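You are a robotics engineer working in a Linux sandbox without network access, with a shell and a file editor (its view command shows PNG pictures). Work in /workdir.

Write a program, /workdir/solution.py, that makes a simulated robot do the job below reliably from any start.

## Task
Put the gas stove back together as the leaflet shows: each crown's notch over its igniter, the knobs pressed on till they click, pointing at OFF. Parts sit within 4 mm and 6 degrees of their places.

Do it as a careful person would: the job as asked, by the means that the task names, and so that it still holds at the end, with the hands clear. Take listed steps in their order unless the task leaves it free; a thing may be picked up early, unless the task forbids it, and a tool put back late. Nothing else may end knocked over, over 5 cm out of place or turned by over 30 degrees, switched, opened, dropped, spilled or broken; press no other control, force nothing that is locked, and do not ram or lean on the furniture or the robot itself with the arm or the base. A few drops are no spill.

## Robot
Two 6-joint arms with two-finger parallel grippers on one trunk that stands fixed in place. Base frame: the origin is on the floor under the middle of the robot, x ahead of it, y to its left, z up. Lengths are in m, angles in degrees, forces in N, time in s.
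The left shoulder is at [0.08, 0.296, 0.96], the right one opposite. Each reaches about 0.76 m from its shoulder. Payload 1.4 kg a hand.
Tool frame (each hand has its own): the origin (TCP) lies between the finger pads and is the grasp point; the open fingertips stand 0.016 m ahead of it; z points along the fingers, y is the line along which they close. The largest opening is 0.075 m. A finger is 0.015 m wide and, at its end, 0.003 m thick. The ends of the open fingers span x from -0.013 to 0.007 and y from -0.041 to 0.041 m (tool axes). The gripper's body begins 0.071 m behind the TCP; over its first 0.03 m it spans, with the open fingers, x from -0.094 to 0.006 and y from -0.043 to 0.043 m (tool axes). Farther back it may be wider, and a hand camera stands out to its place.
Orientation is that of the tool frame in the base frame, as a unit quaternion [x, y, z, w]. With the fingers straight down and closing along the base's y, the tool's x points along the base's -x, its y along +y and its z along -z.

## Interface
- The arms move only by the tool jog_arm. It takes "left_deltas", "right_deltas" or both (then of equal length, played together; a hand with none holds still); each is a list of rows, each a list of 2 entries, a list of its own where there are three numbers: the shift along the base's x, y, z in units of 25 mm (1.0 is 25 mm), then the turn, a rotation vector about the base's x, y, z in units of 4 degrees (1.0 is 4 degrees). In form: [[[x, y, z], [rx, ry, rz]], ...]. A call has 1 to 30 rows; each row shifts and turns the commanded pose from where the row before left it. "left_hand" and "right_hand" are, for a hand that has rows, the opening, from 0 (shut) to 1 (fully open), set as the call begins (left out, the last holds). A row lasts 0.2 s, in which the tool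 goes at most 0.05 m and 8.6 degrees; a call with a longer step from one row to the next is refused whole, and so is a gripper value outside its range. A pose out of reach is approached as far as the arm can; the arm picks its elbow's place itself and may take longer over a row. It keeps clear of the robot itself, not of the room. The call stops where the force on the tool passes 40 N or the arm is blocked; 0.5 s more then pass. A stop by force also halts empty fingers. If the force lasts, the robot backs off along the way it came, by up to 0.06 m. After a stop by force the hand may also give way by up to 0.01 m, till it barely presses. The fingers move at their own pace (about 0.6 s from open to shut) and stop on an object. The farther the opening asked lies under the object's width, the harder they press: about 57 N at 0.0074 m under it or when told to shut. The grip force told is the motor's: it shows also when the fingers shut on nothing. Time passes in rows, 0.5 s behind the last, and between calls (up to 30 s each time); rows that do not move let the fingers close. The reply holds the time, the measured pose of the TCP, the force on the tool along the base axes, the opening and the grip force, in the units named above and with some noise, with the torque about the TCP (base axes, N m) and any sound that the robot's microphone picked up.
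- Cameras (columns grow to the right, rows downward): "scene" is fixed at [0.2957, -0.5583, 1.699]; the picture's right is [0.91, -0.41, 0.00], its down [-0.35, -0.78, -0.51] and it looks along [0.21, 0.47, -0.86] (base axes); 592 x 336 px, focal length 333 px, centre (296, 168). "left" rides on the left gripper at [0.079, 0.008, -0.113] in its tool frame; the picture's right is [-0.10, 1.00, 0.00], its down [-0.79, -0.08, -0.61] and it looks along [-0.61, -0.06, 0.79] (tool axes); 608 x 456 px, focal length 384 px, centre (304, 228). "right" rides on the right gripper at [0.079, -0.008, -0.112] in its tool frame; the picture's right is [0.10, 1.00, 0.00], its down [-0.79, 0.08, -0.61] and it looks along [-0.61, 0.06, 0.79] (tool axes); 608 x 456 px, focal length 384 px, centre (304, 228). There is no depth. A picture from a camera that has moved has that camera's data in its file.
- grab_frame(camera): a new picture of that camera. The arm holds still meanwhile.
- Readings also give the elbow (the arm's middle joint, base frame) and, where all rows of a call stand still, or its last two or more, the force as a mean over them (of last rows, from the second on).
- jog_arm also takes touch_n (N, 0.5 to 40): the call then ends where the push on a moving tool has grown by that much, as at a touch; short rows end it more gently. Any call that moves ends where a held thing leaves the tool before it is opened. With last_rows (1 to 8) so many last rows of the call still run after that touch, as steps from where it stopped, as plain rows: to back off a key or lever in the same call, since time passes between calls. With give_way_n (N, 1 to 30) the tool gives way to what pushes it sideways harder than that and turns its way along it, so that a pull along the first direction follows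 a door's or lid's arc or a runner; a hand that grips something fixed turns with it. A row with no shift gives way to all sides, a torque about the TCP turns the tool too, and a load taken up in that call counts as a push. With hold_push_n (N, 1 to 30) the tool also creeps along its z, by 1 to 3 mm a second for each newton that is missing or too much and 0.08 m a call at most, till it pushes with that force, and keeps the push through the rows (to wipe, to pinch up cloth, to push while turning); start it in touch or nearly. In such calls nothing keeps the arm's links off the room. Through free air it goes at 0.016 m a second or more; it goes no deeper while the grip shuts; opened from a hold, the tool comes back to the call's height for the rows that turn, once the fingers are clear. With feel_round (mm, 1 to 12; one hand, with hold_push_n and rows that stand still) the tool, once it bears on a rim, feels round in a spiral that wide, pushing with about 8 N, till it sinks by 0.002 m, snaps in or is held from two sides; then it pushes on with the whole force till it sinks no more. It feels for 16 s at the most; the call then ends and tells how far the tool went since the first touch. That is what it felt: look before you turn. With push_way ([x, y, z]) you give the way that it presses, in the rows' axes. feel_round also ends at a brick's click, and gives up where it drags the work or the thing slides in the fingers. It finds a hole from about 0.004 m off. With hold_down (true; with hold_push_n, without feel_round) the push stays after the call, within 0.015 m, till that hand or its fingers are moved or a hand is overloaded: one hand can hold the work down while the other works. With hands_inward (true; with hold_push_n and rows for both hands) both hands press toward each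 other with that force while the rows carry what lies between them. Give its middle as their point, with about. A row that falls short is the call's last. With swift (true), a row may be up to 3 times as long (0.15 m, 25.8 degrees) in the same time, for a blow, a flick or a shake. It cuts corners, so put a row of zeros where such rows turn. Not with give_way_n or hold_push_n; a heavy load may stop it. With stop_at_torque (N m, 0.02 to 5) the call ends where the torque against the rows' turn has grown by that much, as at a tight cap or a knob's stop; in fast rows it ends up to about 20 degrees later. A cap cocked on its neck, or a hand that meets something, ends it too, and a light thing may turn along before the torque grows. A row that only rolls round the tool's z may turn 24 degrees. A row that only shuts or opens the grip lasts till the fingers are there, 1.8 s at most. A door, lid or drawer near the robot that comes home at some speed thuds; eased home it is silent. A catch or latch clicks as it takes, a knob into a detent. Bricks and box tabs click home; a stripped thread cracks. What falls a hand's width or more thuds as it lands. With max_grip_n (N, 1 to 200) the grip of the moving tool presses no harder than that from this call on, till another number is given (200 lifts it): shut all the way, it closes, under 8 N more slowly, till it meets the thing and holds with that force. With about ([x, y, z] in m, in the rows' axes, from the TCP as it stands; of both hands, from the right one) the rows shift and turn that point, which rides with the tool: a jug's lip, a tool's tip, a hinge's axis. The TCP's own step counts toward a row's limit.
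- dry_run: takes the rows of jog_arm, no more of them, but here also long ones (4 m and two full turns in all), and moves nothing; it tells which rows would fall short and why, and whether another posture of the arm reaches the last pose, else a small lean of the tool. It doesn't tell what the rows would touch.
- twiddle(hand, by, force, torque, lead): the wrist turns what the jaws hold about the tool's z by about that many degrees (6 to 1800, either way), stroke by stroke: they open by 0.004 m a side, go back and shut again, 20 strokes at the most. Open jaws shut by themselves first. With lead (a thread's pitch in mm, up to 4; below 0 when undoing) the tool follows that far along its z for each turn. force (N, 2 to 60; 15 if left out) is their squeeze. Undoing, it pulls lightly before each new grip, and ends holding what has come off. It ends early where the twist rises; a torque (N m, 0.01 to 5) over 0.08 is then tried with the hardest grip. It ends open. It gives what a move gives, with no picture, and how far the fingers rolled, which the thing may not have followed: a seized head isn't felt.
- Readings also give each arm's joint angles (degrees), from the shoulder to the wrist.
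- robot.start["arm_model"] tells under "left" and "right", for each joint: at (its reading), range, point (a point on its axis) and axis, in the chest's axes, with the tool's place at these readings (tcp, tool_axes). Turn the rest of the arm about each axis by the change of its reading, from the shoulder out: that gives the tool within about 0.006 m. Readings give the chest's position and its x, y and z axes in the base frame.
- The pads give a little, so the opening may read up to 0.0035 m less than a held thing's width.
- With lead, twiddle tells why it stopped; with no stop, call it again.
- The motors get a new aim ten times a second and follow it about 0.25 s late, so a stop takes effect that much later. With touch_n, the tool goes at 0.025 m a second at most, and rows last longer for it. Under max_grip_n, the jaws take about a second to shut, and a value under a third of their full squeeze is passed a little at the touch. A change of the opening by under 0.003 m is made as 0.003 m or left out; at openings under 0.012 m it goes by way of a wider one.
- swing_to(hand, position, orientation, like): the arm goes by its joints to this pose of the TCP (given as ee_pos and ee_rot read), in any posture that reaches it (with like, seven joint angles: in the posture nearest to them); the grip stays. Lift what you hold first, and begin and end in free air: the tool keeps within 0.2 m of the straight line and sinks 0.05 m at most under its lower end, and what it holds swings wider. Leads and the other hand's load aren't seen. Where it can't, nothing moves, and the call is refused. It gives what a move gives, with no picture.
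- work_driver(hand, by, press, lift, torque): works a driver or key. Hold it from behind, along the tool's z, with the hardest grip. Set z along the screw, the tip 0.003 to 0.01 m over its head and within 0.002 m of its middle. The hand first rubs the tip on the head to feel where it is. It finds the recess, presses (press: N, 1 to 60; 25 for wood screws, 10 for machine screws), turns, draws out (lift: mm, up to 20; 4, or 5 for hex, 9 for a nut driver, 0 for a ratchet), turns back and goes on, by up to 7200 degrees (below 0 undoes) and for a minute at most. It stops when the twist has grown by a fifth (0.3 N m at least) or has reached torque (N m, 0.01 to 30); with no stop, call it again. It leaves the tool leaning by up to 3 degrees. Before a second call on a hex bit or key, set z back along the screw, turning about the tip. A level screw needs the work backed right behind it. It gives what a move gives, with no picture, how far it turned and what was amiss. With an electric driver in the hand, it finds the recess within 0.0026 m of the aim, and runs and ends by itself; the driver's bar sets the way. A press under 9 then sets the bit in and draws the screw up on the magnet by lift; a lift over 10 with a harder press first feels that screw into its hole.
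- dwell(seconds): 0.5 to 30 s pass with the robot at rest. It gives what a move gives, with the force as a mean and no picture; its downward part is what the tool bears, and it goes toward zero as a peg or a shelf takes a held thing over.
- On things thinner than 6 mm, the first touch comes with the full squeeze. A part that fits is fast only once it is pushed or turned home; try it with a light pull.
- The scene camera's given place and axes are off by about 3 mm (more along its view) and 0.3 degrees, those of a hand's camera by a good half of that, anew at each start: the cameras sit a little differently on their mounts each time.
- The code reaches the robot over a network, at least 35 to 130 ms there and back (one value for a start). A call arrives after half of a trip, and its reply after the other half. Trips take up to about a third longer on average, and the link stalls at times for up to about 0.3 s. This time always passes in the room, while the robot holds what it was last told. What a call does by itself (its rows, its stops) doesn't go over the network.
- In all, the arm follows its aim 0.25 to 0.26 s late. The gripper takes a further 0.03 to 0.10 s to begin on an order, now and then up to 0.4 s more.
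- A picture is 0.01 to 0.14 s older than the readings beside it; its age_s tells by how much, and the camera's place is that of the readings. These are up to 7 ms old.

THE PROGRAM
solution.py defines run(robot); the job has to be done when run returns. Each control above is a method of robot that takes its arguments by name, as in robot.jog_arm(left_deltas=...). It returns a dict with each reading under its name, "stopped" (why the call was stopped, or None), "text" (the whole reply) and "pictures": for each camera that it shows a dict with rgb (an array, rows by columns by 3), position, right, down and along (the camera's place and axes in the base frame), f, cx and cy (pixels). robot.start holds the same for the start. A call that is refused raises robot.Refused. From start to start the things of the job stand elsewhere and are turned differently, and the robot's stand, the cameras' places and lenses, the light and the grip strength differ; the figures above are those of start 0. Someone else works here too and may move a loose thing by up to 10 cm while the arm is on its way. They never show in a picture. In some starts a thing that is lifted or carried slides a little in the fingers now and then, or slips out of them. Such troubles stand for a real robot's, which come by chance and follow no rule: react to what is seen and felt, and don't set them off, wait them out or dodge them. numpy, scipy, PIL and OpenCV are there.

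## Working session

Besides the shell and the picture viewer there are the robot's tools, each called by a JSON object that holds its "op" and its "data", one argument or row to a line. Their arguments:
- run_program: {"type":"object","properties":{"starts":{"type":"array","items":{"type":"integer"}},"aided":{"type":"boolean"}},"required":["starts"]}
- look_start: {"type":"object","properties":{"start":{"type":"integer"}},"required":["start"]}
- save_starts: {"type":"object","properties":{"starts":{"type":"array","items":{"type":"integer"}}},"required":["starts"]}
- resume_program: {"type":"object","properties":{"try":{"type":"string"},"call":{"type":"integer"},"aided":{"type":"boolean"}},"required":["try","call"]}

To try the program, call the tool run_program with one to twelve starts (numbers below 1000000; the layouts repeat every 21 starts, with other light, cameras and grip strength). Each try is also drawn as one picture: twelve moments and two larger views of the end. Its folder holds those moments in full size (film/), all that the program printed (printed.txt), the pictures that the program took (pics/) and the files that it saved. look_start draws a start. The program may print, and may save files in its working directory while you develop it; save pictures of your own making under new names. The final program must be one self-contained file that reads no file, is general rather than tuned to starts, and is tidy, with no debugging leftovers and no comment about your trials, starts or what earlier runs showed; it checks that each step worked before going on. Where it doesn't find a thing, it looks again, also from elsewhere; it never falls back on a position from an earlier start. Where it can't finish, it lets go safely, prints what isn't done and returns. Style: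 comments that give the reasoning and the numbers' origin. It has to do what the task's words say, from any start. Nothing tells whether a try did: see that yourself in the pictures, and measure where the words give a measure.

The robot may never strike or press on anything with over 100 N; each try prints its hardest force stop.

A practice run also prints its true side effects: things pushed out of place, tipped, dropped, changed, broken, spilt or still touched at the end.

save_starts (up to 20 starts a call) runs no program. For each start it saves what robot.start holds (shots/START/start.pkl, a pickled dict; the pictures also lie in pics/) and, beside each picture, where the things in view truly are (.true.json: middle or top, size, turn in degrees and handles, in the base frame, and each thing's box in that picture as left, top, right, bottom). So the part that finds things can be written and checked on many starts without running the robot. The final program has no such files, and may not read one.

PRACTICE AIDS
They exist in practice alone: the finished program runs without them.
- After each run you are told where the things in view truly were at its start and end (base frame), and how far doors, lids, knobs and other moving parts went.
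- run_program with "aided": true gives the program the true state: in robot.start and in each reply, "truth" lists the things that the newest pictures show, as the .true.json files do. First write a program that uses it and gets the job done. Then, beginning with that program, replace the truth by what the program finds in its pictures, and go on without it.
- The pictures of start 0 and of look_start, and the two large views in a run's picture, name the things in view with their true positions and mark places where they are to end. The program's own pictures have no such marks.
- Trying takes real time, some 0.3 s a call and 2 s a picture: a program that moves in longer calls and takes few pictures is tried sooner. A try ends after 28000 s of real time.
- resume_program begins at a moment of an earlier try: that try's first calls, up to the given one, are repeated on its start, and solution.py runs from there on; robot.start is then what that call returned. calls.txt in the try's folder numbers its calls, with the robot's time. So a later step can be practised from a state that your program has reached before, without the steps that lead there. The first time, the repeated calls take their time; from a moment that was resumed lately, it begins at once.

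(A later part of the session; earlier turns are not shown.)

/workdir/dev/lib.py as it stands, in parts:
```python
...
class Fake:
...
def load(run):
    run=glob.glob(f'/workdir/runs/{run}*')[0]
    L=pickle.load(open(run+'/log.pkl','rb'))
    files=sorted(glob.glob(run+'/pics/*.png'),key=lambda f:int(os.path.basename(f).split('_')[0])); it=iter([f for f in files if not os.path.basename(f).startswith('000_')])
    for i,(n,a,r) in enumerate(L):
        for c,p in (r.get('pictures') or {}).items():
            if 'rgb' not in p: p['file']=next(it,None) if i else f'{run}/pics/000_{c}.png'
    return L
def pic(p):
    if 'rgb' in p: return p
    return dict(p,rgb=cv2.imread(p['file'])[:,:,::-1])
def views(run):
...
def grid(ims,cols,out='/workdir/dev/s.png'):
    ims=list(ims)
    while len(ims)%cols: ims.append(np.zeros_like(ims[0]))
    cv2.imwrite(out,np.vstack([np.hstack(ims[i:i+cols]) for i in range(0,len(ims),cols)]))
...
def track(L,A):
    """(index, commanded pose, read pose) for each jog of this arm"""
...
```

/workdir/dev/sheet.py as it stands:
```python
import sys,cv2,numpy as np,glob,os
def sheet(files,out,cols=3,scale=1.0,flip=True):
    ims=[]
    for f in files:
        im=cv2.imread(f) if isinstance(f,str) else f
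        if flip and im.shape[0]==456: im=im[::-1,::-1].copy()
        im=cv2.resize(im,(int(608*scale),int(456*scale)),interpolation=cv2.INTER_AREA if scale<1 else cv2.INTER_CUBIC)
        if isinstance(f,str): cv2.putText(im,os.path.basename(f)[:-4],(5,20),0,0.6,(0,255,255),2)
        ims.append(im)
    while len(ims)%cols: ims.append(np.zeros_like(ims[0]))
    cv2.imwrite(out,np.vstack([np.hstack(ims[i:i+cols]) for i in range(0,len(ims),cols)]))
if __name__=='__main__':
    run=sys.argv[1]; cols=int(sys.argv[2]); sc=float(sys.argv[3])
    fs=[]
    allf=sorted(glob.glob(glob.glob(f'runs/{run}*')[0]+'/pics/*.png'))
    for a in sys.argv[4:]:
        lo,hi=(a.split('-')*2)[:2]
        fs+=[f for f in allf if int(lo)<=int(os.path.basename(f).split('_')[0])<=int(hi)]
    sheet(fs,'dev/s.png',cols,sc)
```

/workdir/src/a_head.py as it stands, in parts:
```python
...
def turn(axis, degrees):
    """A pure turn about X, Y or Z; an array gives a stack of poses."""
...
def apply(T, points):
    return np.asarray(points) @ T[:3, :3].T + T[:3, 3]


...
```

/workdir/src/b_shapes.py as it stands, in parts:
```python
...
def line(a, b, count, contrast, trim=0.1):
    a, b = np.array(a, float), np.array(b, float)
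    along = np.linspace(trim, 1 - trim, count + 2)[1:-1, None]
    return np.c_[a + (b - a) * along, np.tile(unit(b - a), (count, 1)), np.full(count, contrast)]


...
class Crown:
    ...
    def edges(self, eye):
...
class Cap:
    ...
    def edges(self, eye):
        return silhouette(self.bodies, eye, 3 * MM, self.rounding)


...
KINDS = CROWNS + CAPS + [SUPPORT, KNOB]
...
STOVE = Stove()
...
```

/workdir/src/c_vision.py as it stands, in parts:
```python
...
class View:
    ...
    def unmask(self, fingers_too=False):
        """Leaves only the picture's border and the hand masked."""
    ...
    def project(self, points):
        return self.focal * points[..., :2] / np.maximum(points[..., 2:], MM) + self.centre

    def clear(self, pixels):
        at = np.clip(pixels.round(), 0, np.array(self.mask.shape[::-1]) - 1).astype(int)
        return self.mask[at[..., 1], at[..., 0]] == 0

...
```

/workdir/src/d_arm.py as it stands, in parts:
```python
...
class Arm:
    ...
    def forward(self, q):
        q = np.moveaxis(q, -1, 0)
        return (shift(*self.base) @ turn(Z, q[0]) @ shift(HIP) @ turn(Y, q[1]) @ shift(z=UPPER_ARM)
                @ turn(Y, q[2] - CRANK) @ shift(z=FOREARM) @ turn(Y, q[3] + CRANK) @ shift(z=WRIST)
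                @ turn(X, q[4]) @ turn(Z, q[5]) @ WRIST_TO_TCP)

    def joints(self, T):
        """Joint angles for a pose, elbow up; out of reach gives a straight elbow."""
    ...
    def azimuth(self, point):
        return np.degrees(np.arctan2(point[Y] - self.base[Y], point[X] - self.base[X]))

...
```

```bash
cd /workdir; cut -c1-210 runs/010_start4/trace.txt
```

```text
[46] stove (571.4 -49.2 806.2 | -0.0 -0.0 -90.3) [('pan suppo', np.float64(0.73)), ('knob', np.float64(0.8)), ('medium ca', np.float64(0.76)), ('knob', np.float64(0.74)), ('pan suppo', np.float64(0.72)), ('knob
[46] == mount large crown 0
[48] pick left lean 35 (388.4 115.2 749.2 | -0.0 -0.0 -133.7) clarity 1.65 q [-25.  25. 132.  -8.  16.  24.]
[50]   refit True 0.89 (-1.1 0.0 -3.5 | -0.1 0.0 0.2) in tool 
[56]   lower 0.1 calls 6 (0.4 0.3 0.1 | -0.0 -0.1 0.3) F [ 0.2 -0.5  1.1]
[57]   refit True 0.88 (-0.1 0.0 -0.3 | -0.0 0.0 0.0) in tool 
[59] picked (-0.0 -0.0 -0.4 | -0.1 0.0 -0.2) gap 0.057
[60]   refit True 0.91 (0.2 -1.3 0.4 | -0.2 -0.1 0.1) in tool 
[62]   refit True 0.88 (-0.4 -1.2 0.1 | -0.2 0.2 -0.4) in tool 
[62]   stove 0.76 160 (-0.8 1.1 1.1 | 0.2 0.1 0.1)
[63]   lower -0.9 calls 1 (-1.8 -0.9 -0.9 | 0.8 0.8 -0.2) F [ 2.1 -1.2 -1.4]
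[64]   refit True 0.84 (-0.1 -0.1 0.3 | -0.0 0.1 0.1) in tool 
[64]   stove 0.76 151 (-0.9 0.9 1.5 | 0.2 0.0 0.3)
[71]   lower 2.7 calls 7 (-0.6 0.2 5.5 | 0.0 0.0 0.0) F [-2.9  1.3 -2.3]
[72]   refit True 0.89 (0.1 0.0 -0.1 | -0.2 -0.1 0.1) in tool 
[76] == mount medium crown 2
[79] pick right lean 30 (472.4 -314.9 749.2 | 0.0 0.0 -3.9) clarity 0.93 q [ -8.  39. 102.  30. -29. -72.]
[81]   refit True 0.84 (1.0 -1.0 -1.8 | -0.1 -0.1 -0.5) in tool 
[88]   lower -1.8 calls 7 (-0.5 0.8 -1.8 | 0.1 0.3 -0.2) F [0.6 0.8 2.1]
[89]   refit True 0.83 (0.2 0.9 -0.1 | -0.2 -0.1 -0.0) in tool 
[91] picked (0.1 0.4 1.7 | -0.3 -0.4 0.2) gap 0.05
[92]   refit True 0.90 (-1.2 -0.4 0.4 | -0.3 0.4 -0.3) in tool 
[95]   refit True 0.85 (0.5 -0.6 0.0 | -0.1 -0.1 0.3) in tool 
[95]   stove 0.70 114 (-0.8 0.6 0.6 | -0.1 -0.4 -0.0)
[97]   lower 0.2 calls 2 (-0.2 -0.5 0.2 | -0.2 0.4 0.1) F [ 3.4  0.9 -2.1]
[98]   refit True 0.87 (0.3 -0.1 0.1 | 0.1 -0.1 -0.0) in tool 
[98]   stove 0.79 110 (-0.2 -0.2 1.1 | 0.2 -0.4 -0.2)
[101]   lower 13.5 calls 3 (0.2 0.1 15.6 | -0.1 -0.1 0.1) F [-2.1 -0.9 -2.2]
[102]   refit True 0.84 (0.1 -0.0 0.2 | 0.1 0.1 0.1) in tool 
[106] == mount small crown 1
[108] pick right lean 35 (461.4 -407.9 749.2 | 0.0 0.0 -83.2) clarity 0.91 q [-22.  33. 116.   6. -25. -43.]
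[110]   refit True 0.84 (-0.5 0.4 -2.3 | -0.2 -0.3 -0.1) in tool 
[117]   lower -0.1 calls 7 (-0.2 -0.5 -0.1 | -0.4 -0.1 -0.0) F [-1.6  0.7  2.4]
[118]   refit True 0.76 (-0.7 -0.6 -1.0 | -0.1 -0.1 -0.2) in tool 
[120] picked (-0.1 0.1 -0.9 | -0.2 0.4 -0.1) gap 0.0429
[121]   refit True 0.84 (0.1 -0.2 1.6 | -0.1 -0.4 0.0) in tool 
[124]   refit True 0.82 (0.3 -1.0 0.4 | -0.2 0.1 0.4) in tool 
[124]   stove 0.81 151 (-0.8 0.4 1.8 | 0.1 0.0 -0.1)
[130]   lower -2.1 calls 6 (-0.3 0.2 -2.1 | 0.1 0.1 0.3) F [-1.6 -0.6 -0.4]
[131]   refit True 0.85 (0.3 -0.4 0.2 | -0.2 -0.1 0.1) in tool 
[131]   stove 0.79 146 (0.3 0.9 1.8 | 0.2 0.0 -0.3)
[134]   lower 13.9 calls 3 (-1.4 0.7 15.1 | 0.0 -0.1 0.3) F [-3.5 -2.4 -0.7]
[135]   refit True 0.85 (-0.4 -0.4 0.5 | -0.1 -0.2 -0.1) in tool 
[139] == mount large cap 0
[145] pick left lean 35 (367.5 -17.0 749.2 | 0.0 0.0 0.4) clarity 0.00 q [-45.  34. 118.  -6.   2.   4.]
[148]   refit False 0.46 (-0.0 0.0 0.0 | 0.0 0.0 0.0) in tool 
[148] picked None gap 0.0747
[150] pick left lean 35 (363.3 -20.2 749.2 | 0.0 0.0 0.2) clarity 0.00 q [-46.  33. 118.  -6.   2.   3.]
[152]   refit True 0.51 (0.2 2.3 -0.6 | -0.0 -0.4 -0.0) in tool 
[158]   lower -0.0 calls 6 (0.2 0.4 -0.0 | 0.1 0.1 0.1) F [-0.6  1.1  0.2]
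[159]   refit True 0.60 (-0.0 0.0 -1.2 | -0.0 -0.0 -0.0) in tool 
[161] picked (0.1 -0.1 -1.2 | -0.1 -0.1 -0.1) gap 0.0562
[162]   refit True 0.77 (0.7 -0.7 0.9 | 0.8 0.6 0.0) in tool 
[164]   refit True 0.98 (0.0 0.1 0.6 | -1.0 -0.4 0.1) in tool 
[164]   stove 0.65 141 (-0.6 0.5 0.8 | 0.3 0.2 0.2)
[168]   lower -0.2 calls 4 (0.6 -0.4 -0.2 | 0.0 -0.0 0.3) F [ 1.1 -0.8 -0.1]
[169]   refit True 0.64 (-0.1 -0.1 -0.1 | -0.1 -0.2 -0.1) in tool 
[169]   stove 0.69 127 (-0.2 0.6 0.9 | 0.3 0.2 0.2)
[173]   lower 9.9 calls 4 (-1.5 0.6 11.7 | 0.1 0.3 -0.1) F [-2.9  2.2 -2.4]
[174]   refit True 0.67 (-0.2 -0.1 -0.4 | -0.3 -0.7 -0.1) in tool 
[178] == mount medium cap 2
[181] pick right lean 30 (370.6 -333.5 749.2 | 0.0 0.0 0.0) clarity 0.00 q [ -5.  16. 145. -11.   2.   4.]
[183]   refit True 0.74 (-2.7 -0.1 -1.5 | -0.0 -0.4 -0.0) in tool 
[189]   lower -0.4 calls 6 (0.8 -0.2 -0.4 | -0.0 -0.2 0.2) F [-0.9  0.4  1.6]
[190]   refit True 0.68 (-0.3 -0.2 -1.1 | -0.1 0.1 0.0) in tool 
[192] picked (-1.2 0.2 -0.7 | -0.0 0.3 -0.2) gap 0.0492
[193]   refit True 1.00 (-0.2 -0.4 0.7 | -0.5 0.2 -0.0) in tool 
[195]   refit True 0.97 (0.0 0.5 0.4 | 0.2 -0.1 0.0) in tool 
[195]   stove 0.81 108 (-1.1 -0.3 0.2 | -0.0 -0.2 0.1)
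[199]   lower -0.9 calls 4 (0.3 0.1 -0.9 | 0.2 -0.2 -0.1) F [-0.7 -0.4  0.4]
[200]   refit True 0.70 (1.0 -0.3 0.4 | 0.1 0.6 -0.0) in tool 
[200]   stove 0.77 113 (-1.0 -0.5 0.5 | 0.1 -0.1 0.0)
[203]   lower 11.1 calls 3 (1.4 0.5 11.7 | 0.0 -0.1 -0.0) F [-4.  -0.6 -0.9]
[204]   refit True 0.76 (0.4 -0.0 -0.3 | 0.2 0.2 -0.0) in tool 
[208] == mount small cap 1
[210] pick right lean 40 (444.3 -504.8 749.2 | 0.0 0.0 0.1) clarity 0.00 q [-28.  31. 125. -17.   1.   2.]
[212]   refit True 0.86 (-2.6 3.1 -2.3 | 0.0 -0.2 -0.0) in tool 
[219]   lower -0.9 calls 7 (0.1 -0.0 -0.9 | 0.1 0.1 -0.0) F [-0.2  0.4  0.8]
[220]   refit True 0.57 (-0.4 -0.3 -0.9 | -0.1 0.0 0.0) in tool 
[222] picked (-0.2 0.1 -0.1 | -0.2 -0.0 0.0) gap 0.0422
[223]   refit True 0.60 (-0.2 -0.2 0.1 | -0.6 0.1 -0.0) in tool 
[226]   refit True 0.77 (-0.3 0.1 0.3 | -0.7 -0.0 0.1) in tool 
[226]   stove 0.83 131 (-0.6 -0.1 1.4 | 0.1 0.2 0.1)
[230]   lower 0.2 calls 4 (-0.1 -1.1 0.2 | -0.2 0.1 -0.1) F [-10.9  -4.6  -1.4]
[231]   refit True 0.65 (0.4 0.8 0.3 | 0.3 0.3 0.3) in tool 
[231]   stove 0.82 129 (-0.5 0.2 1.4 | 0.1 0.2 -0.0)
[235]   lower 9.2 calls 4 (2.1 1.9 10.2 | 0.3 -0.6 0.1) F [-0.9 -0.5 -1.2]
[236]   refit True 0.66 (-0.6 -0.8 -0.2 | -1.3 -0.6 -0.2) in tool 
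[240] == mount pan support 0
[243] pick left lean 30 (443.4 247.9 749.2 | 0.0 0.0 75.4) clarity 0.00 q [ -6.  18. 133.   0.   4.   7.]
[245]   refit True 0.86 (1.5 -0.2 -3.0 | 0.2 -0.4 0.5) in tool 
[251]   lower 0.1 calls 6 (-0.1 -0.1 0.1 | 0.2 0.1 -0.1) F [-0.3  0.2  0.4]
[252]   refit True 0.87 (-1.5 -0.3 -0.5 | 0.1 -0.0 -0.2) in tool 
[254] picked (-0.0 -0.5 -0.5 | -0.0 0.2 -0.1) gap 0.0052
[255]   refit True 0.88 (0.1 -0.6 0.9 | -0.5 -0.5 -0.2) in tool 
[257]   refit True 0.91 (-0.0 0.1 0.1 | -0.0 0.0 0.1) in tool 
[257]   stove 0.84 80 (0.4 0.4 1.4 | 0.4 0.2 0.0)
[258]   lower -0.6 calls 1 (-0.2 1.3 -0.6 | 0.8 0.7 -0.3) F [ 4.5 -1.8 -2.6]
[259]   refit True 0.86 (-0.3 -0.2 0.4 | -0.1 0.1 0.1) in tool 
[259]   stove 0.83 69 (1.0 0.6 2.2 | 0.4 0.1 -0.0)
[266]   lower 2.2 calls 7 (0.6 -1.2 6.9 | -0.3 -0.2 -0.1) F [-3.7  1.6 -4.5]
[267]   refit True 0.86 (0.5 0.2 -0.3 | 0.1 -0.2 0.1) in tool 
[271] == mount pan support 2
[274] pick right lean 25 (637.8 -383.2 749.2 | 0.0 0.0 72.8) clarity 0.00 q [-7. 59. 58. 38.  4.  9.]
[276]   refit True 0.89 (-0.1 0.1 0.3 | -0.2 0.4 -0.1) in tool 
[283]   lower -0.4 calls 7 (-1.4 0.9 -1.5 | 0.1 0.4 -0.0) F [-1.2 -0.1 -0.2]
[284]   refit True 0.92 (-0.4 -0.0 -0.0 | 0.1 0.1 -0.0) in tool 
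[286] picked (-0.0 -2.0 1.7 | -0.3 0.0 -0.0) gap 0.0056
[287]   refit True 0.95 (0.0 -0.3 -0.3 | -0.2 -0.1 0.0) in tool 
[289]   refit True 0.90 (0.2 0.5 -0.2 | 0.1 0.2 -0.1) in tool 
[289]   stove 0.81 90 (-0.3 -0.2 1.2 | 0.2 -0.2 0.0)
[297]   lower -0.7 calls 8 (-0.5 0.2 1.6 | -0.0 0.0 -0.2) F [-1.1 -0.7 -3.2]
[298]   refit True 0.92 (0.1 -0.1 0.0 | 0.1 -0.1 0.1) in tool 
[298]   stove 0.85 79 (-0.6 -0.3 0.8 | 0.2 -0.1 0.0)
[303]   lower 6.1 calls 5 (-0.1 -1.3 7.7 | -0.0 0.2 0.0) F [-11.3  -2.9  -3.2]
[304]   refit True 0.88 (0.3 0.3 0.3 | -0.0 0.3 -0.0) in tool 
[308] == mount pan support 1
[311] pick left lean 50 (652.2 315.2 749.2 | 0.0 0.0 51.1) clarity 0.00 q [12. 53. 80. 10. 36. 38.]
[313]   refit True 0.86 (-0.1 4.1 -0.9 | 0.1 -0.6 0.2) in tool 
[318]   lower 0.1 calls 5 (0.5 0.4 0.1 | 0.4 -0.2 0.3) F [-4.9 -1.2  0.6]
[319]   refit True 0.87 (-0.9 -0.8 -0.5 | 0.1 0.0 -0.0) in tool 
[321] picked (-0.0 -0.7 -0.5 | -0.0 0.4 -0.4) gap 0.0052
[322]   refit True 0.90 (0.6 0.8 -0.7 | 0.1 -0.5 0.3) in tool 
[325]   refit True 0.81 (-0.4 -0.2 0.5 | -0.1 0.0 -0.0) in tool 
[325]   stove 0.24 41 None
```

View /workdir/runs/010_start4/film.png

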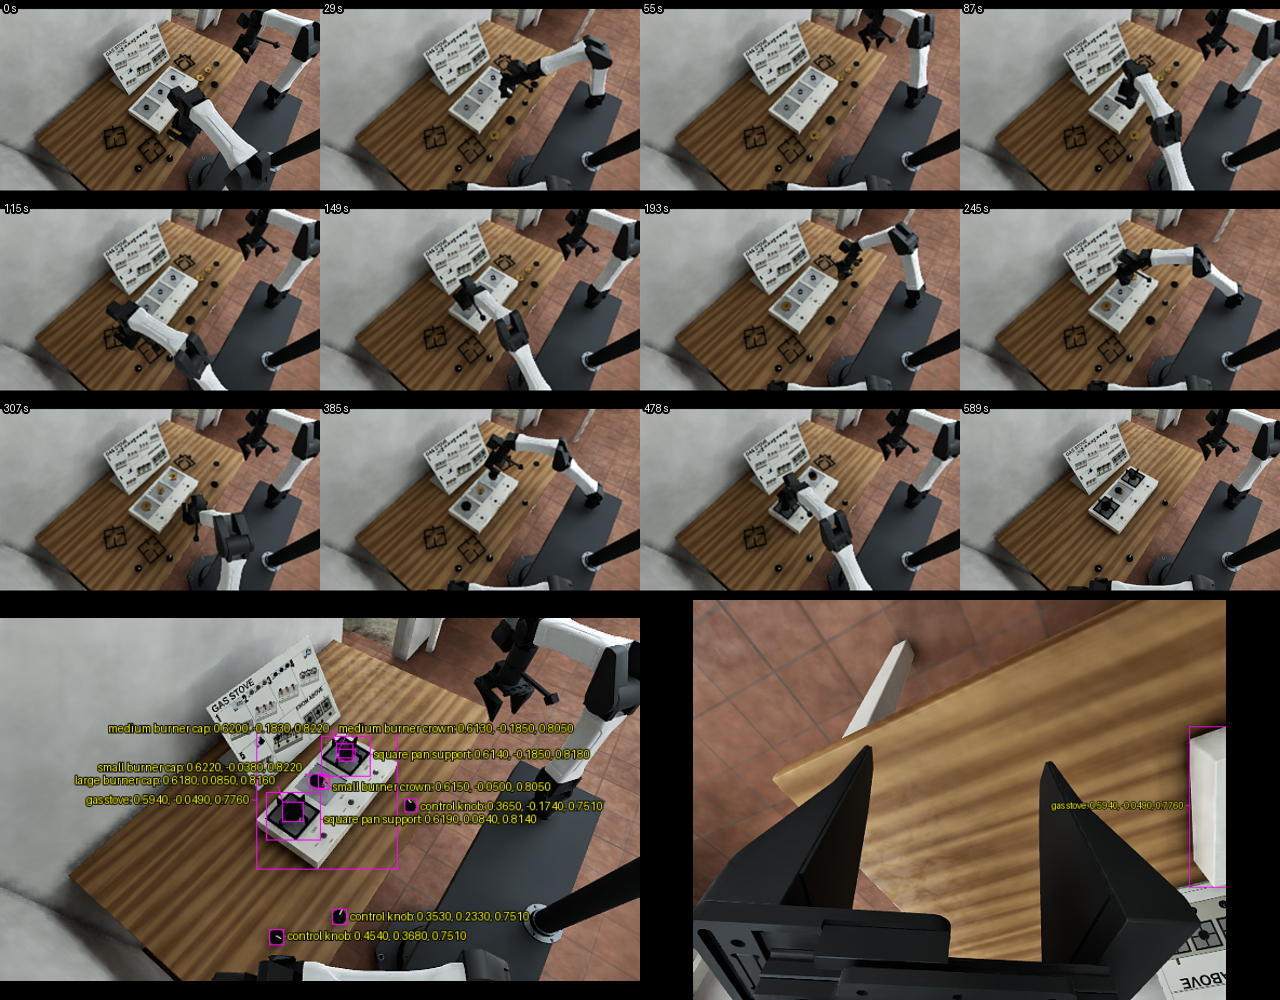

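```bash
cd /workdir; cat > dev/steps.py <<'E'
exec(open('/workdir/dev/lib.py').read())
run=sys.argv[1]; L=load(run); st=dict(L[0][2]); st['pictures']={c:pic(p) for c,p in st['pictures'].items()}
rng=[tuple(map(int,a.split('-'))) for a in sys.argv[2:]]
out=[]
for h in('left','right'):
    A=Arm(Fake(st),h); prev=None
    for i,C,R in track(L,A):
        if prev is not None and any(a<=i<=b for a,b in rng):
            az=turn(Z,-A.azimuth(R[:3,3]))[:3,:3]
            out.append((i,h[0],len(L[i][1][h+'_deltas']),'cmd',(az@(C-prev[0])[:3,3]*1000).round(1),'got',(az@(R-prev[1])[:3,3]*1000).round(1),'off',(az@(C-R)[:3,3]*1000).round(1),'dq',(A.joints(C)-A.joints(R)).round(2),'F',L[i][2][h+'_force'],L[i][2][h+'_finger_gap']))
        prev=(C,R)
for o in sorted(out,key=lambda o:o[0]): print(*o)
E
python3 dev/steps.py 010_start4 61-73 94-103 123-136 163-175 288-305
```

```text
61 l 27 cmd [222.9  48.1  59.2] got [225.6  45.9  58.8] off [6.7 1.2 9.6] dq [ 0.07 -0.75  0.25 -1.76 -0.26 -0.13] F [0.1, -0.1, -1.6] 0.057
63 l 2 cmd [-0.6  2.4 -4.7] got [ -2.1   1.8 -11.7] off [ 8.2  1.8 16.7] dq [ 0.16 -1.45  0.29 -1.84 -0.11 -0.12] F [2.1, -1.2, -1.4] 0.057
65 l 2 cmd [ 0.7  1.1 -7.2] got [-0.1  1.3 -6.9] off [ 9.   1.5 16.4] dq [ 0.16 -1.18 -0.15 -1.62 -0.07 -0.11] F [6.4, -2.4, -3.1] 0.057
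66 l 2 cmd [ 0.7  0.2 -4.1] got [ 0.7  0.6 -1.7] off [ 9.   1.1 14. ] dq [ 0.16 -1.12  0.35 -2.27  0.08 -0.12] F [-6.3, 2.3, -2.5] 0.057
67 l 2 cmd [ 0.2 -0.2 -3.4] got [-0.1 -0.8 -1.3] off [ 9.4  1.7 11.9] dq [ 0.22 -0.64 -0.21 -1.91  0.05 -0.33] F [10.6, -5.7, -2.0] 0.057
68 l 2 cmd [ 0.3  0.3 -2.8] got [ 0.1  0.5 -3.2] off [ 9.5  1.5 12.3] dq [ 0.18 -0.46 -0.74 -1.37  0.02 -0.18] F [-10.8, 4.0, -0.5] 0.057
69 l 2 cmd [ 0.2 -0.  -2.5] got [-0.1 -0.  -0.4] off [ 9.8  1.6 10.1] dq [ 0.17 -0.16 -0.83 -1.5  -0.01 -0.11] F [-12.8, 4.7, -1.4] 0.057
70 l 2 cmd [-0.   0.  -2.5] got [0.1 0.  0.2] off [9.7 1.5 7.5] dq [ 0.18  0.09 -0.72 -1.75  0.02 -0.12] F [-2.3, 0.3, 0.6] 0.057
71 l 4 cmd [ 0.1 -0.   9. ] got [-0.3 -0.   2.7] off [10.1  1.5 13.8] dq [ 0.19 -0.47 -1.02 -1.17  0.03 -0.2 ] F [-2.9, 1.3, -2.3] 0.057
73 l 4 cmd [0. 0. 0.] got [5.8 0.3 3.7] off [ 4.3  1.3 10.1] dq [ 0.1  -0.41 -1.05  0.4  -0.16 -0.27] F [0.1, -0.8, -0.5] 0.0747
94 r 15 cmd [ 41.5  36.8 -12.8] got [ 40.2  37.3 -14.6] off [ 6.  -0.3  6.7] dq [ 0.03  0.11 -1.31 -0.12  0.29 -0.02] F [1.3, -0.1, -1.9] 0.05
96 r 2 cmd [ 1.3  1.1 -5.5] got [  0.5   1.8 -10.2] off [ 6.8 -1.1 11.4] dq [-0.05 -0.36 -1.38  0.05  0.31 -0.01] F [12.7, 3.9, -2.1] 0.05
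97 r 2 cmd [ 0.9 -0.2 -1.1] got [ 1.  -0.8 -2. ] off [ 6.8 -0.5 12.3] dq [ 0.01 -0.6  -1.1  -0.11  0.32  0.14] F [3.4, 0.9, -2.1] 0.05
99 r 2 cmd [-0.4  0.3 -7.7] got [-0.5  0.4 -3.3] off [ 6.9 -0.6  7.9] dq [-0.02 -0.56 -0.09 -1.32  0.26  0.1 ] F [4.2, 1.8, 1.2] 0.05
100 r 2 cmd [ 0.  -0.  -6.2] got [-0.3  0.3 -0.4] off [ 7.2 -0.9  2.1] dq [-0.09 -0.    0.16 -1.98  0.18  0.25] F [7.2, 2.9, 2.0] 0.05
101 r 4 cmd [ 0.1  0.  10.3] got [ 0.6 -0.2  2.1] off [ 6.7 -0.7 10.2] dq [-0.06 -0.58 -0.64 -0.6   0.16  0.16] F [-2.1, -0.9, -2.2] 0.05
103 r 4 cmd [0. 0. 0.] got [ 3.6 -0.3  4.7] off [ 3.1 -0.4  5.5] dq [-0.02 -0.11 -0.83  0.24  0.08 -0.14] F [0.4, 0.3, -1.6] 0.0688
123 r 8 cmd [ 11.2  31.7 -15.6] got [  9.9  31.4 -16.6] off [ 5.6 -0.1  6.3] dq [ 0.07  0.01 -0.84 -0.56  0.3   0.06] F [0.4, 0.4, 0.1] 0.0429
125 r 2 cmd [ 1.4  3.3 -5.2] got [ 1.6  1.9 -5.6] off [5.4 1.4 6.7] dq [ 0.22  0.   -0.94 -0.37  0.38  0.07] F [1.6, 1.2, -0.6] 0.0429
126 r 2 cmd [ 0.3  2.  -2.7] got [ 0.4  2.7 -1.3] off [5.3 0.7 5.3] dq [ 0.16 -0.05 -0.49 -0.81  0.46  0.28] F [0.8, -0.1, 1.9] 0.0429
127 r 2 cmd [-0.   0.2 -2.2] got [-0.3  0.3 -3.8] off [5.5 0.5 6.9] dq [ 0.13 -0.13 -0.69 -0.61  0.31 -0.07] F [-8.6, -3.7, -1.0] 0.0429
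128 r 2 cmd [ 0.2 -0.1 -1.2] got [1.  0.1 0.2] off [4.7 0.3 5.5] dq [ 0.05 -0.19 -0.31 -0.77  0.07 -0.1 ] F [2.5, 1.9, -0.9] 0.0429
129 r 2 cmd [-0.6 -0.1 -1.2] got [ 0.1  0.2 -0.2] off [ 4.  -0.   4.5] dq [-0.03 -0.27  0.03 -0.95 -0.14 -0.18] F [-0.4, 0.1, -0.6] 0.0429
130 r 2 cmd [-0.6 -0.3 -1.2] got [-1.1 -0.  -3.1] off [ 4.5 -0.2  6.4] dq [ 0.03 -0.27 -0.37 -0.61  0.22  0.04] F [-1.6, -0.6, -0.4] 0.0429
132 r 2 cmd [ 0.4 -1.1 -7. ] got [ 0.6  0.9 -0.7] off [ 4.2 -2.2  0.1] dq [-0.18  0.2   0.09 -1.35  0.13  0.01] F [10.1, 4.3, 0.3] 0.0429
133 r 2 cmd [-0.  -0.  -6.7] got [ 0.4 -1.2 -0.9] off [ 3.9 -1.1 -5.6] dq [-0.07  0.57  0.64 -2.13  0.17  0.13] F [3.2, 1.5, 3.9] 0.0429
134 r 4 cmd [ 0.1  0.  12. ] got [-1.3 -0.   1.2] off [ 5.3 -1.   5.2] dq [-0.05  0.27 -1.21 -0.11  0.2   0.1 ] F [-3.5, -2.4, -0.7] 0.0429
136 r 4 cmd [0. 0. 0.] got [ 4.1 -0.2  3.2] off [ 1.2 -0.8  2. ] dq [-0.05 -0.06 -0.19 -0.07  0.08 -0.03] F [2.9, 0.6, 0.6] 0.0622
163 l 27 cmd [195.4 186.   67.5] got [196.8 182.1  70.1] off [5.6 0.6 6.8] dq [ 0.09 -0.28 -0.25 -1.1   0.06 -0.25] F [-3.3, 1.6, -1.5] 0.0562
165 l 2 cmd [-0.5  3.1 -6.6] got [-0.3  2.9 -6.7] off [5.4 0.7 6.9] dq [ 0.05 -0.17 -0.59 -0.67 -0.1  -0.06] F [-3.2, 0.7, -2.1] 0.0562
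166 l 2 cmd [-0.3  1.1 -3.5] got [ 0.1  0.7 -1.4] off [4.9 1.1 4.8] dq [ 0.07  0.1  -0.76 -0.46 -0.11  0.11] F [-1.7, -0.8, -0.6] 0.0562
167 l 2 cmd [-0.4  0.6 -2.9] got [-1.2  0.2 -3.9] off [5.7 1.5 5.8] dq [ 0.07 -0.27 -0.03 -1.36 -0.21  0.24] F [-2.2, 1.0, -1.0] 0.0562
168 l 2 cmd [ 0.4  0.5 -1.1] got [ 1.3  0.5 -2.7] off [4.8 1.5 7.4] dq [ 0.13 -0.48 -0.07 -0.98  0.06  0.41] F [1.1, -0.8, -0.1] 0.0562
170 l 2 cmd [-0.3 -0.  -5.4] got [ 1.8  0.6 -1.6] off [2.8 0.9 3.6] dq [ 0.04 -0.16 -0.15 -0.48 -0.09  0.29] F [-8.2, 2.9, -0.3] 0.0562
171 l 2 cmd [-1.5 -0.4 -4.7] got [-0.4 -0.5 -0.2] off [ 1.6  0.9 -0.9] dq [-0.01  0.32 -0.3  -0.23 -0.31  0.15] F [-9.1, 3.4, -1.5] 0.0562
172 l 2 cmd [-0.   0.  -4.5] got [1.2 0.2 0. ] off [ 0.4  0.7 -5.3] dq [ 0.03  0.45  0.38 -0.8  -0.11  0.2 ] F [-4.4, 1.0, 0.4] 0.0562
173 l 4 cmd [ 0.1 -0.  12.3] got [-4.6 -0.3  1.5] off [5.  1.1 5.5] dq [ 0.06 -0.13 -0.4  -0.8  -0.1   0.22] F [-2.9, 2.2, -2.4] 0.0562
175 l 4 cmd [0. 0. 0.] got [0.9 0.2 0.5] off [4.2 0.8 5. ] dq [ 0.05 -0.15 -0.35 -0.62 -0.07  0.2 ] F [-3.0, 1.3, -0.7] 0.0744
288 r 30 cmd [ 18.6 192.4  54.2] got [ 19.8 188.5  56.5] off [11.3  0.2 18.3] dq [ 0.16 -0.97 -1.48 -0.81  0.48 -0.  ] F [3.8, 0.5, -2.3] 0.0056
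290 r 2 cmd [-0.7  2.6 -5.9] got [-0.7  2.5 -4.6] off [11.3  0.3 17. ] dq [ 0.22 -1.08 -0.97 -1.27  0.64 -0.02] F [12.9, 2.7, -2.8] 0.0056
291 r 2 cmd [-0.3  0.9 -3.8] got [-1.3  0.5 -4.7] off [12.3  0.7 17.8] dq [ 0.19 -1.05 -1.18 -1.25  0.45  0.05] F [6.4, 1.7, -1.8] 0.0056
292 r 2 cmd [ 0.6  0.5 -1.7] got [1.  1.2 0.1] off [12. -0. 16.] dq [ 0.1  -0.95 -0.98 -1.43  0.41  0.12] F [0.2, -0.2, -1.9] 0.0056
293 r 2 cmd [-0.  -0.3 -1.8] got [ 0.9 -0.2  0.2] off [11.  -0.2 14.1] dq [ 0.04 -0.73 -1.03 -1.23  0.29  0.23] F [2.1, 0.6, -2.2] 0.0056
294 r 2 cmd [-0.7 -0.2 -2.5] got [-1.4 -0.2 -2.4] off [11.8 -0.1 13.9] dq [ 0.08 -0.69 -1.03 -1.4   0.35  0.01] F [-1.3, -1.1, -2.7] 0.0056
295 r 2 cmd [ 0.3 -0.  -2.5] got [ 1.1 -0.  -0.3] off [10.9 -0.1 11.7] dq [ 0.07 -0.5  -0.95 -1.37  0.25 -0.22] F [-0.4, 1.1, -2.2] 0.0056
296 r 2 cmd [-0.  -0.  -2.5] got [ 0.2 -0.  -2. ] off [10.7 -0.1 11.2] dq [ 0.1  -0.38 -1.1  -1.19  0.37 -0.09] F [0.7, 0.3, -1.8] 0.0056
297 r 3 cmd [0.  0.  6.9] got [-1.3  0.4  2.2] off [12.1 -0.5 16. ] dq [ 0.02 -0.72 -1.45 -1.01  0.21 -0.16] F [-1.1, -0.7, -3.2] 0.0056
299 r 2 cmd [ 0.1  0.1 -5.4] got [ 1.2 -0.1 -3.5] off [11.  -0.4 14.1] dq [ 0.03 -0.57 -1.38 -0.84  0.27  0.01] F [0.7, -0.6, -1.2] 0.0056
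300 r 2 cmd [-0.7  0.1 -3.8] got [-0.  -0.5 -0.8] off [10.3  0.2 11.1] dq [ 0.11 -0.36 -1.15 -1.    0.37  0.28] F [-4.0, -0.7, -2.7] 0.0056
301 r 2 cmd [-0.7  0.5 -3.4] got [ 1.6  0.5 -0.4] off [7.9 0.2 8.1] dq [ 0.13 -0.23 -0.87 -0.8   0.48  0.47] F [2.6, 1.0, -1.3] 0.0056
302 r 2 cmd [-0.  -0.  -3.2] got [ 1.2 -0.5 -1. ] off [6.7 0.7 5.9] dq [ 0.17 -0.21 -0.46 -0.98  0.39  0.3 ] F [-6.8, -2.3, -1.9] 0.0056
303 r 4 cmd [0.1 0.  9.9] got [-4.2 -0.6  1.4] off [11.   1.3 14.4] dq [ 0.24 -0.66 -1.28 -0.89  0.45  0.31] F [-11.3, -2.9, -3.2] 0.0056
305 r 4 cmd [0. 0. 0.] got [3.4 0.8 4. ] off [ 7.6  0.5 10.4] dq [ 0.18 -0.61 -0.64 -0.86  0.47  0.16] F [-0.6, 0.1, -1.2] 0.0237
```

```bash
cd /workdir; cat >> dev/lib.py <<'E'
def model_of(n): return STOVE if n=='stove' else [k for k in KINDS if k.name==n][0]
def job_views(run):
    L,arms,V=views(run); N=pickle.load(open(glob.glob(f'/workdir/runs/{run}*')[0]+'/notes.pkl','rb'))
    c=[n for n in N if n[0]=='cal'][-1]
    for h,(e,m) in c[2].items(): arms[h].errors=e; arms[h].mount=m
    for v in V: v.unmask(); v.fits=[(model_of(n[2]),)+n[3:] for n in N if n[0]=='fit' and n[1]==v.i]
    return L,arms,{v.i:v for v in V},c[1],N
def overlay(v,fits=None,scale=1,crop=None,gamma=0.7,r=14):
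    im=(255*(v.rgb[:,:,::-1]/255)**gamma).astype(np.uint8); x0,y0,x1,y1=crop or (0,0,608,456)
    im=cv2.resize(im[y0:y1,x0:x1],None,fx=scale,fy=scale,interpolation=cv2.INTER_CUBIC if scale>1 else cv2.INTER_AREA)
    for m,T0,T,sh in (v.fits if fits is None else fits):
        P=apply(T,m.edges(inv(T)[:3,3])[:,:3]); P=P[P[:,2]>.01]; uv=v.project(P); uv=uv[v.clear(uv)]
        for p in (uv-[x0,y0]+.5)*scale-.5: cv2.circle(im,tuple((p*16).round().astype(int).tolist()),r,(255,0,0) if m is STOVE else (0,0,255),-1,cv2.LINE_AA,4)
    cv2.putText(im,str(v.i),(4,16),0,0.55,(0,255,0),2)
    return im
E
cat > dev/show.py <<'E'
exec(open('/workdir/dev/lib.py').read())
# show.py RUN cols scale crop|- ids...
L,arms,V,S,N=job_views(sys.argv[1]); crop=None if sys.argv[4]=='-' else tuple(map(int,sys.argv[4].split(',')))
ids=[]
for a in sys.argv[5:]:
    if '-' in a: lo,hi=map(int,a.split('-')); ids+=[i for i in V if lo<=i<=hi]
    else: ids.append(int(a))
grid([overlay(V[i],scale=float(sys.argv[3]),crop=crop) for i in ids],int(sys.argv[2]))
E
python3 dev/show.py 010_start4 3 1 - 95 98 102 195 200 204 325 298 304
```

```text
(no output)
```

View /workdir/dev/s.png

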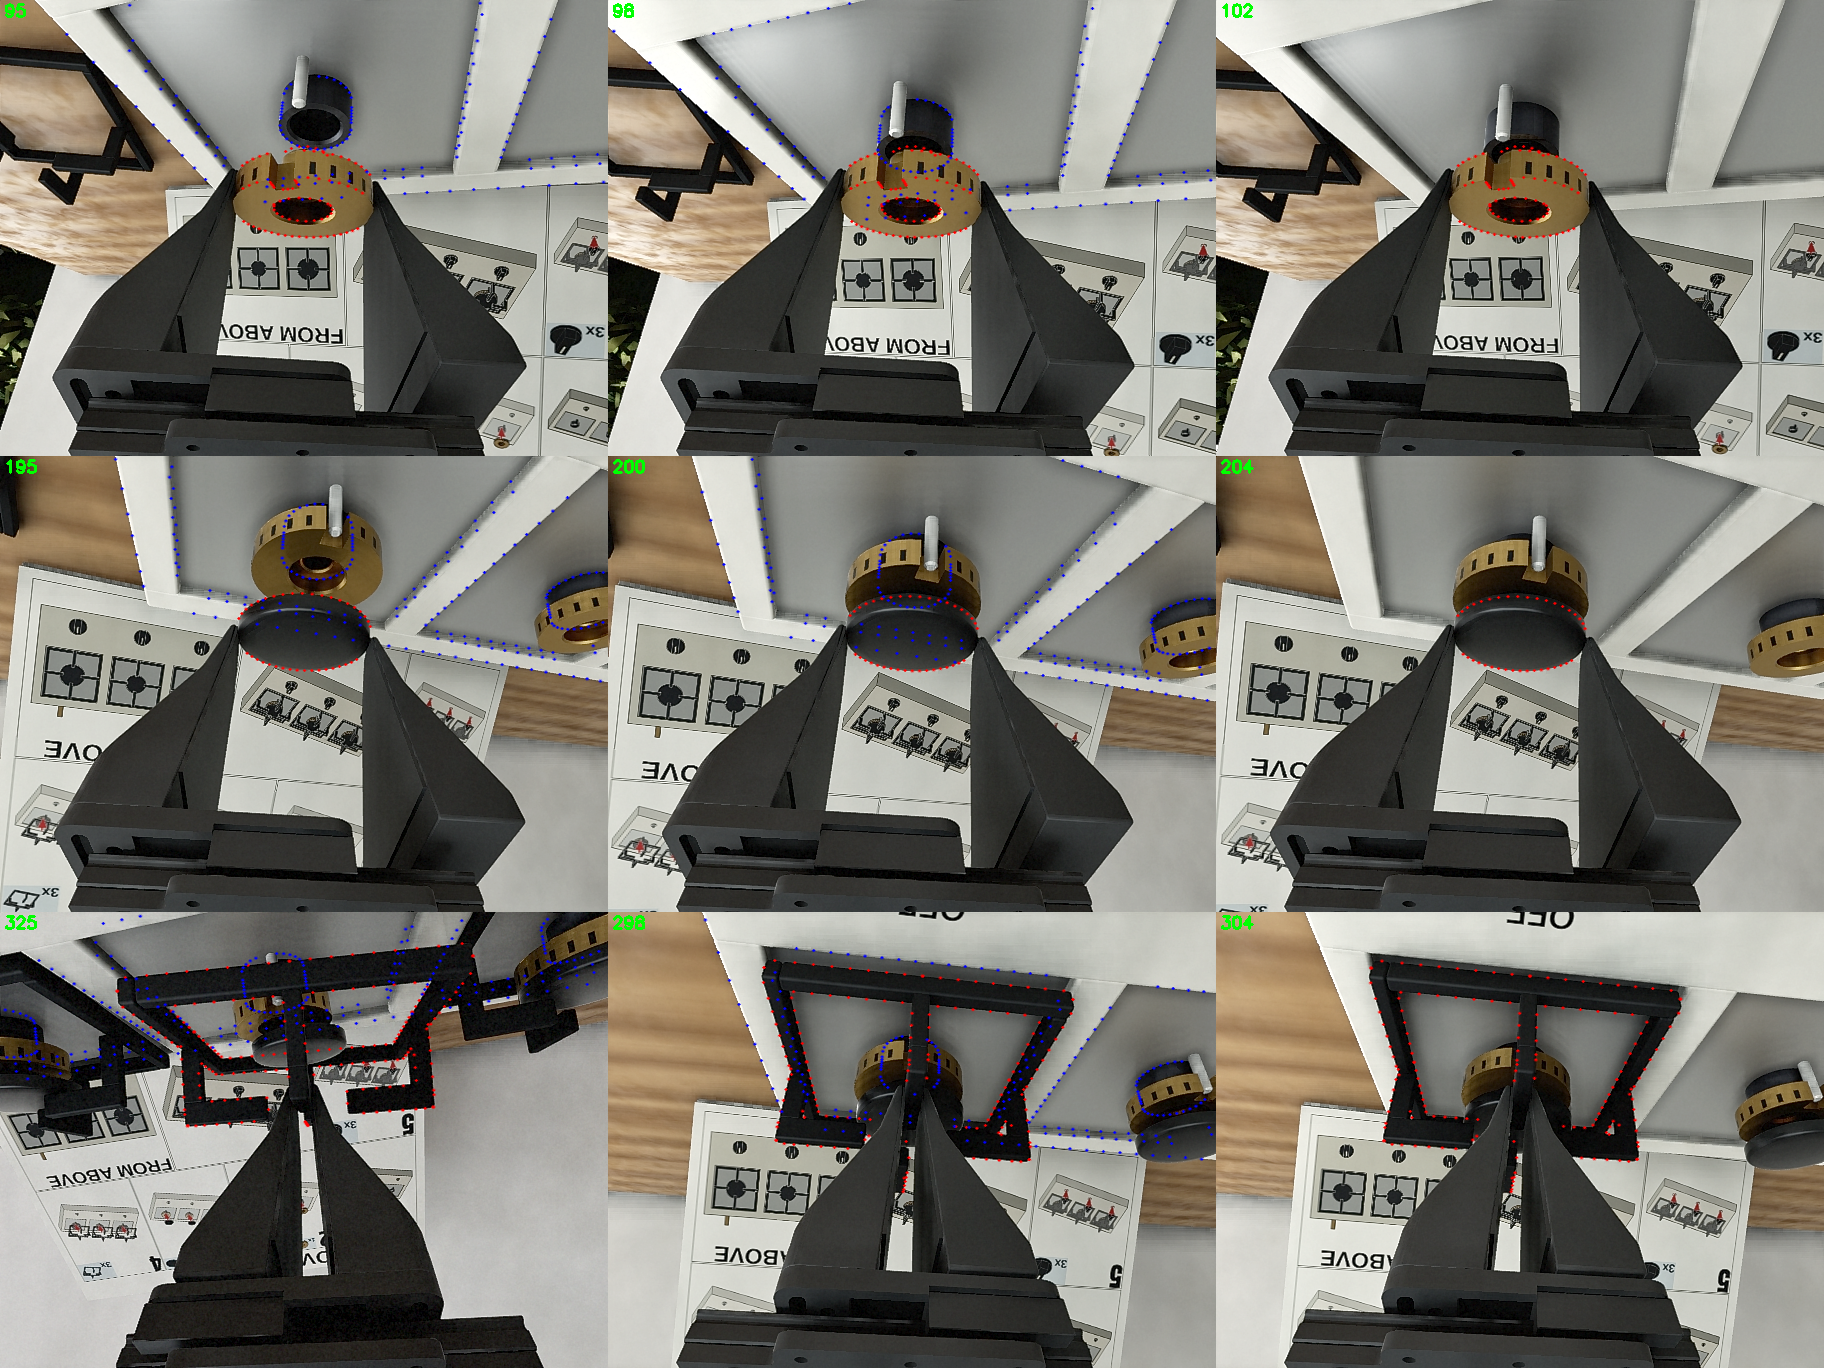

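```bash
cd /workdir; cat > dev/stiff.py <<'E'
exec(open('/workdir/dev/lib.py').read())
def jac(A,q):
    T=A.forward(q); D=A.forward(q+np.eye(6)*0.01)
    return np.c_[(D[:,:3,3]-T[:3,3]),Rotation.from_matrix(D[:,:3,:3]@T[:3,:3].T).as_rotvec()].T/np.radians(0.01)
import matplotlib; matplotlib.use('Agg')
import matplotlib.pyplot as plt
fig,ax=plt.subplots(2,6,figsize=(18,6))
for run in sys.argv[1:]:
  L=load(run); st=dict(L[0][2]); st['pictures']={c:pic(p) for c,p in st['pictures'].items()}
  for r,h in enumerate(('left','right')):
    A=Arm(Fake(st),h); R=[]
    for i,C,Rd in track(L,A):
        rows=np.array(L[i][1][h+'_deltas']); still=len(rows)>=2 and not np.abs(rows[-2:]).any()
        q=A.joints(Rd); tau=jac(A,q).T@np.r_[L[i][2][h+'_force'],L[i][2][h+'_ft_torque']]
        R.append((still,*(A.joints(C)-q),*tau))
    R=np.array(R)
    for j in range(6):
        for s,m in((0,'.'),(1,'o')): ax[r,j].plot(R[R[:,0]==s,1+j],R[R[:,0]==s,7+j],m,ms=2+2*s)
plt.tight_layout(); plt.savefig('dev/s.png',dpi=90)
E
python3 dev/stiff.py 010_start4 008_start0 2>&1 | tail -3
```

```text
    import matplotlib; matplotlib.use('Agg')
    ^^^^^^^^^^^^^^^^^
ModuleNotFoundError: No module named 'matplotlib'
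```

```bash
cd /workdir; cat >> dev/lib.py <<'E'
def scatter(sets,size=300,title=''):
    im=np.full((size,size,3),255,np.uint8); P=np.vstack([p for p in sets if len(p)]); lo,hi=P.min(0),P.max(0); hi=hi+1e-9
    f=lambda p:(int(20+(p[0]-lo[0])/(hi[0]-lo[0])*(size-30)),int(size-20-(p[1]-lo[1])/(hi[1]-lo[1])*(size-40)))
    cv2.line(im,f((lo[0],0)),f((hi[0],0)),(200,200,200)); cv2.line(im,f((0,lo[1])),f((0,hi[1])),(200,200,200))
    for p,c in zip(sets,[(200,120,0),(0,0,220),(0,150,0),(0,0,0),(200,0,200)]):
        for x in p: cv2.circle(im,f(x),2,c,-1)
    cv2.putText(im,'%s x %.2f..%.2f y %.2f..%.2f'%(title,lo[0],hi[0],lo[1],hi[1]),(2,12),0,.38,(0,0,0)); return im
def jac(A,q):
    T=A.forward(q); D=A.forward(q+np.eye(6)*0.01)
    return np.c_[(D[:,:3,3]-T[:3,3]),Rotation.from_matrix(D[:,:3,:3]@T[:3,:3].T).as_rotvec()].T/np.radians(0.01)
E
cat > dev/stiff.py <<'E'
exec(open('/workdir/dev/lib.py').read())
ims=[]
for run in sys.argv[1:]:
  L=load(run); st=dict(L[0][2]); st['pictures']={c:pic(p) for c,p in st['pictures'].items()}
  for r,h in enumerate(('left','right')):
    A=Arm(Fake(st),h); R=[]
    for i,C,Rd in track(L,A):
        rows=np.array(L[i][1][h+'_deltas']); still=len(rows)>=2 and not np.abs(rows[-2:]).any()
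        q=A.joints(Rd); tau=jac(A,q).T@np.r_[L[i][2][h+'_force'],L[i][2][h+'_ft_torque']]
        R.append((still,*(A.joints(C)-q),*tau))
    R=np.array(R)
    ims+=[scatter([R[R[:,0]==s][:,[1+j,7+j]] for s in (0,1)],title='%s%d'%(h[0],j)) for j in range(6)]
grid(ims,6)
E
python3 dev/stiff.py 010_start4 008_start0 2>&1 | tail -3
```

```text
(no output)
```

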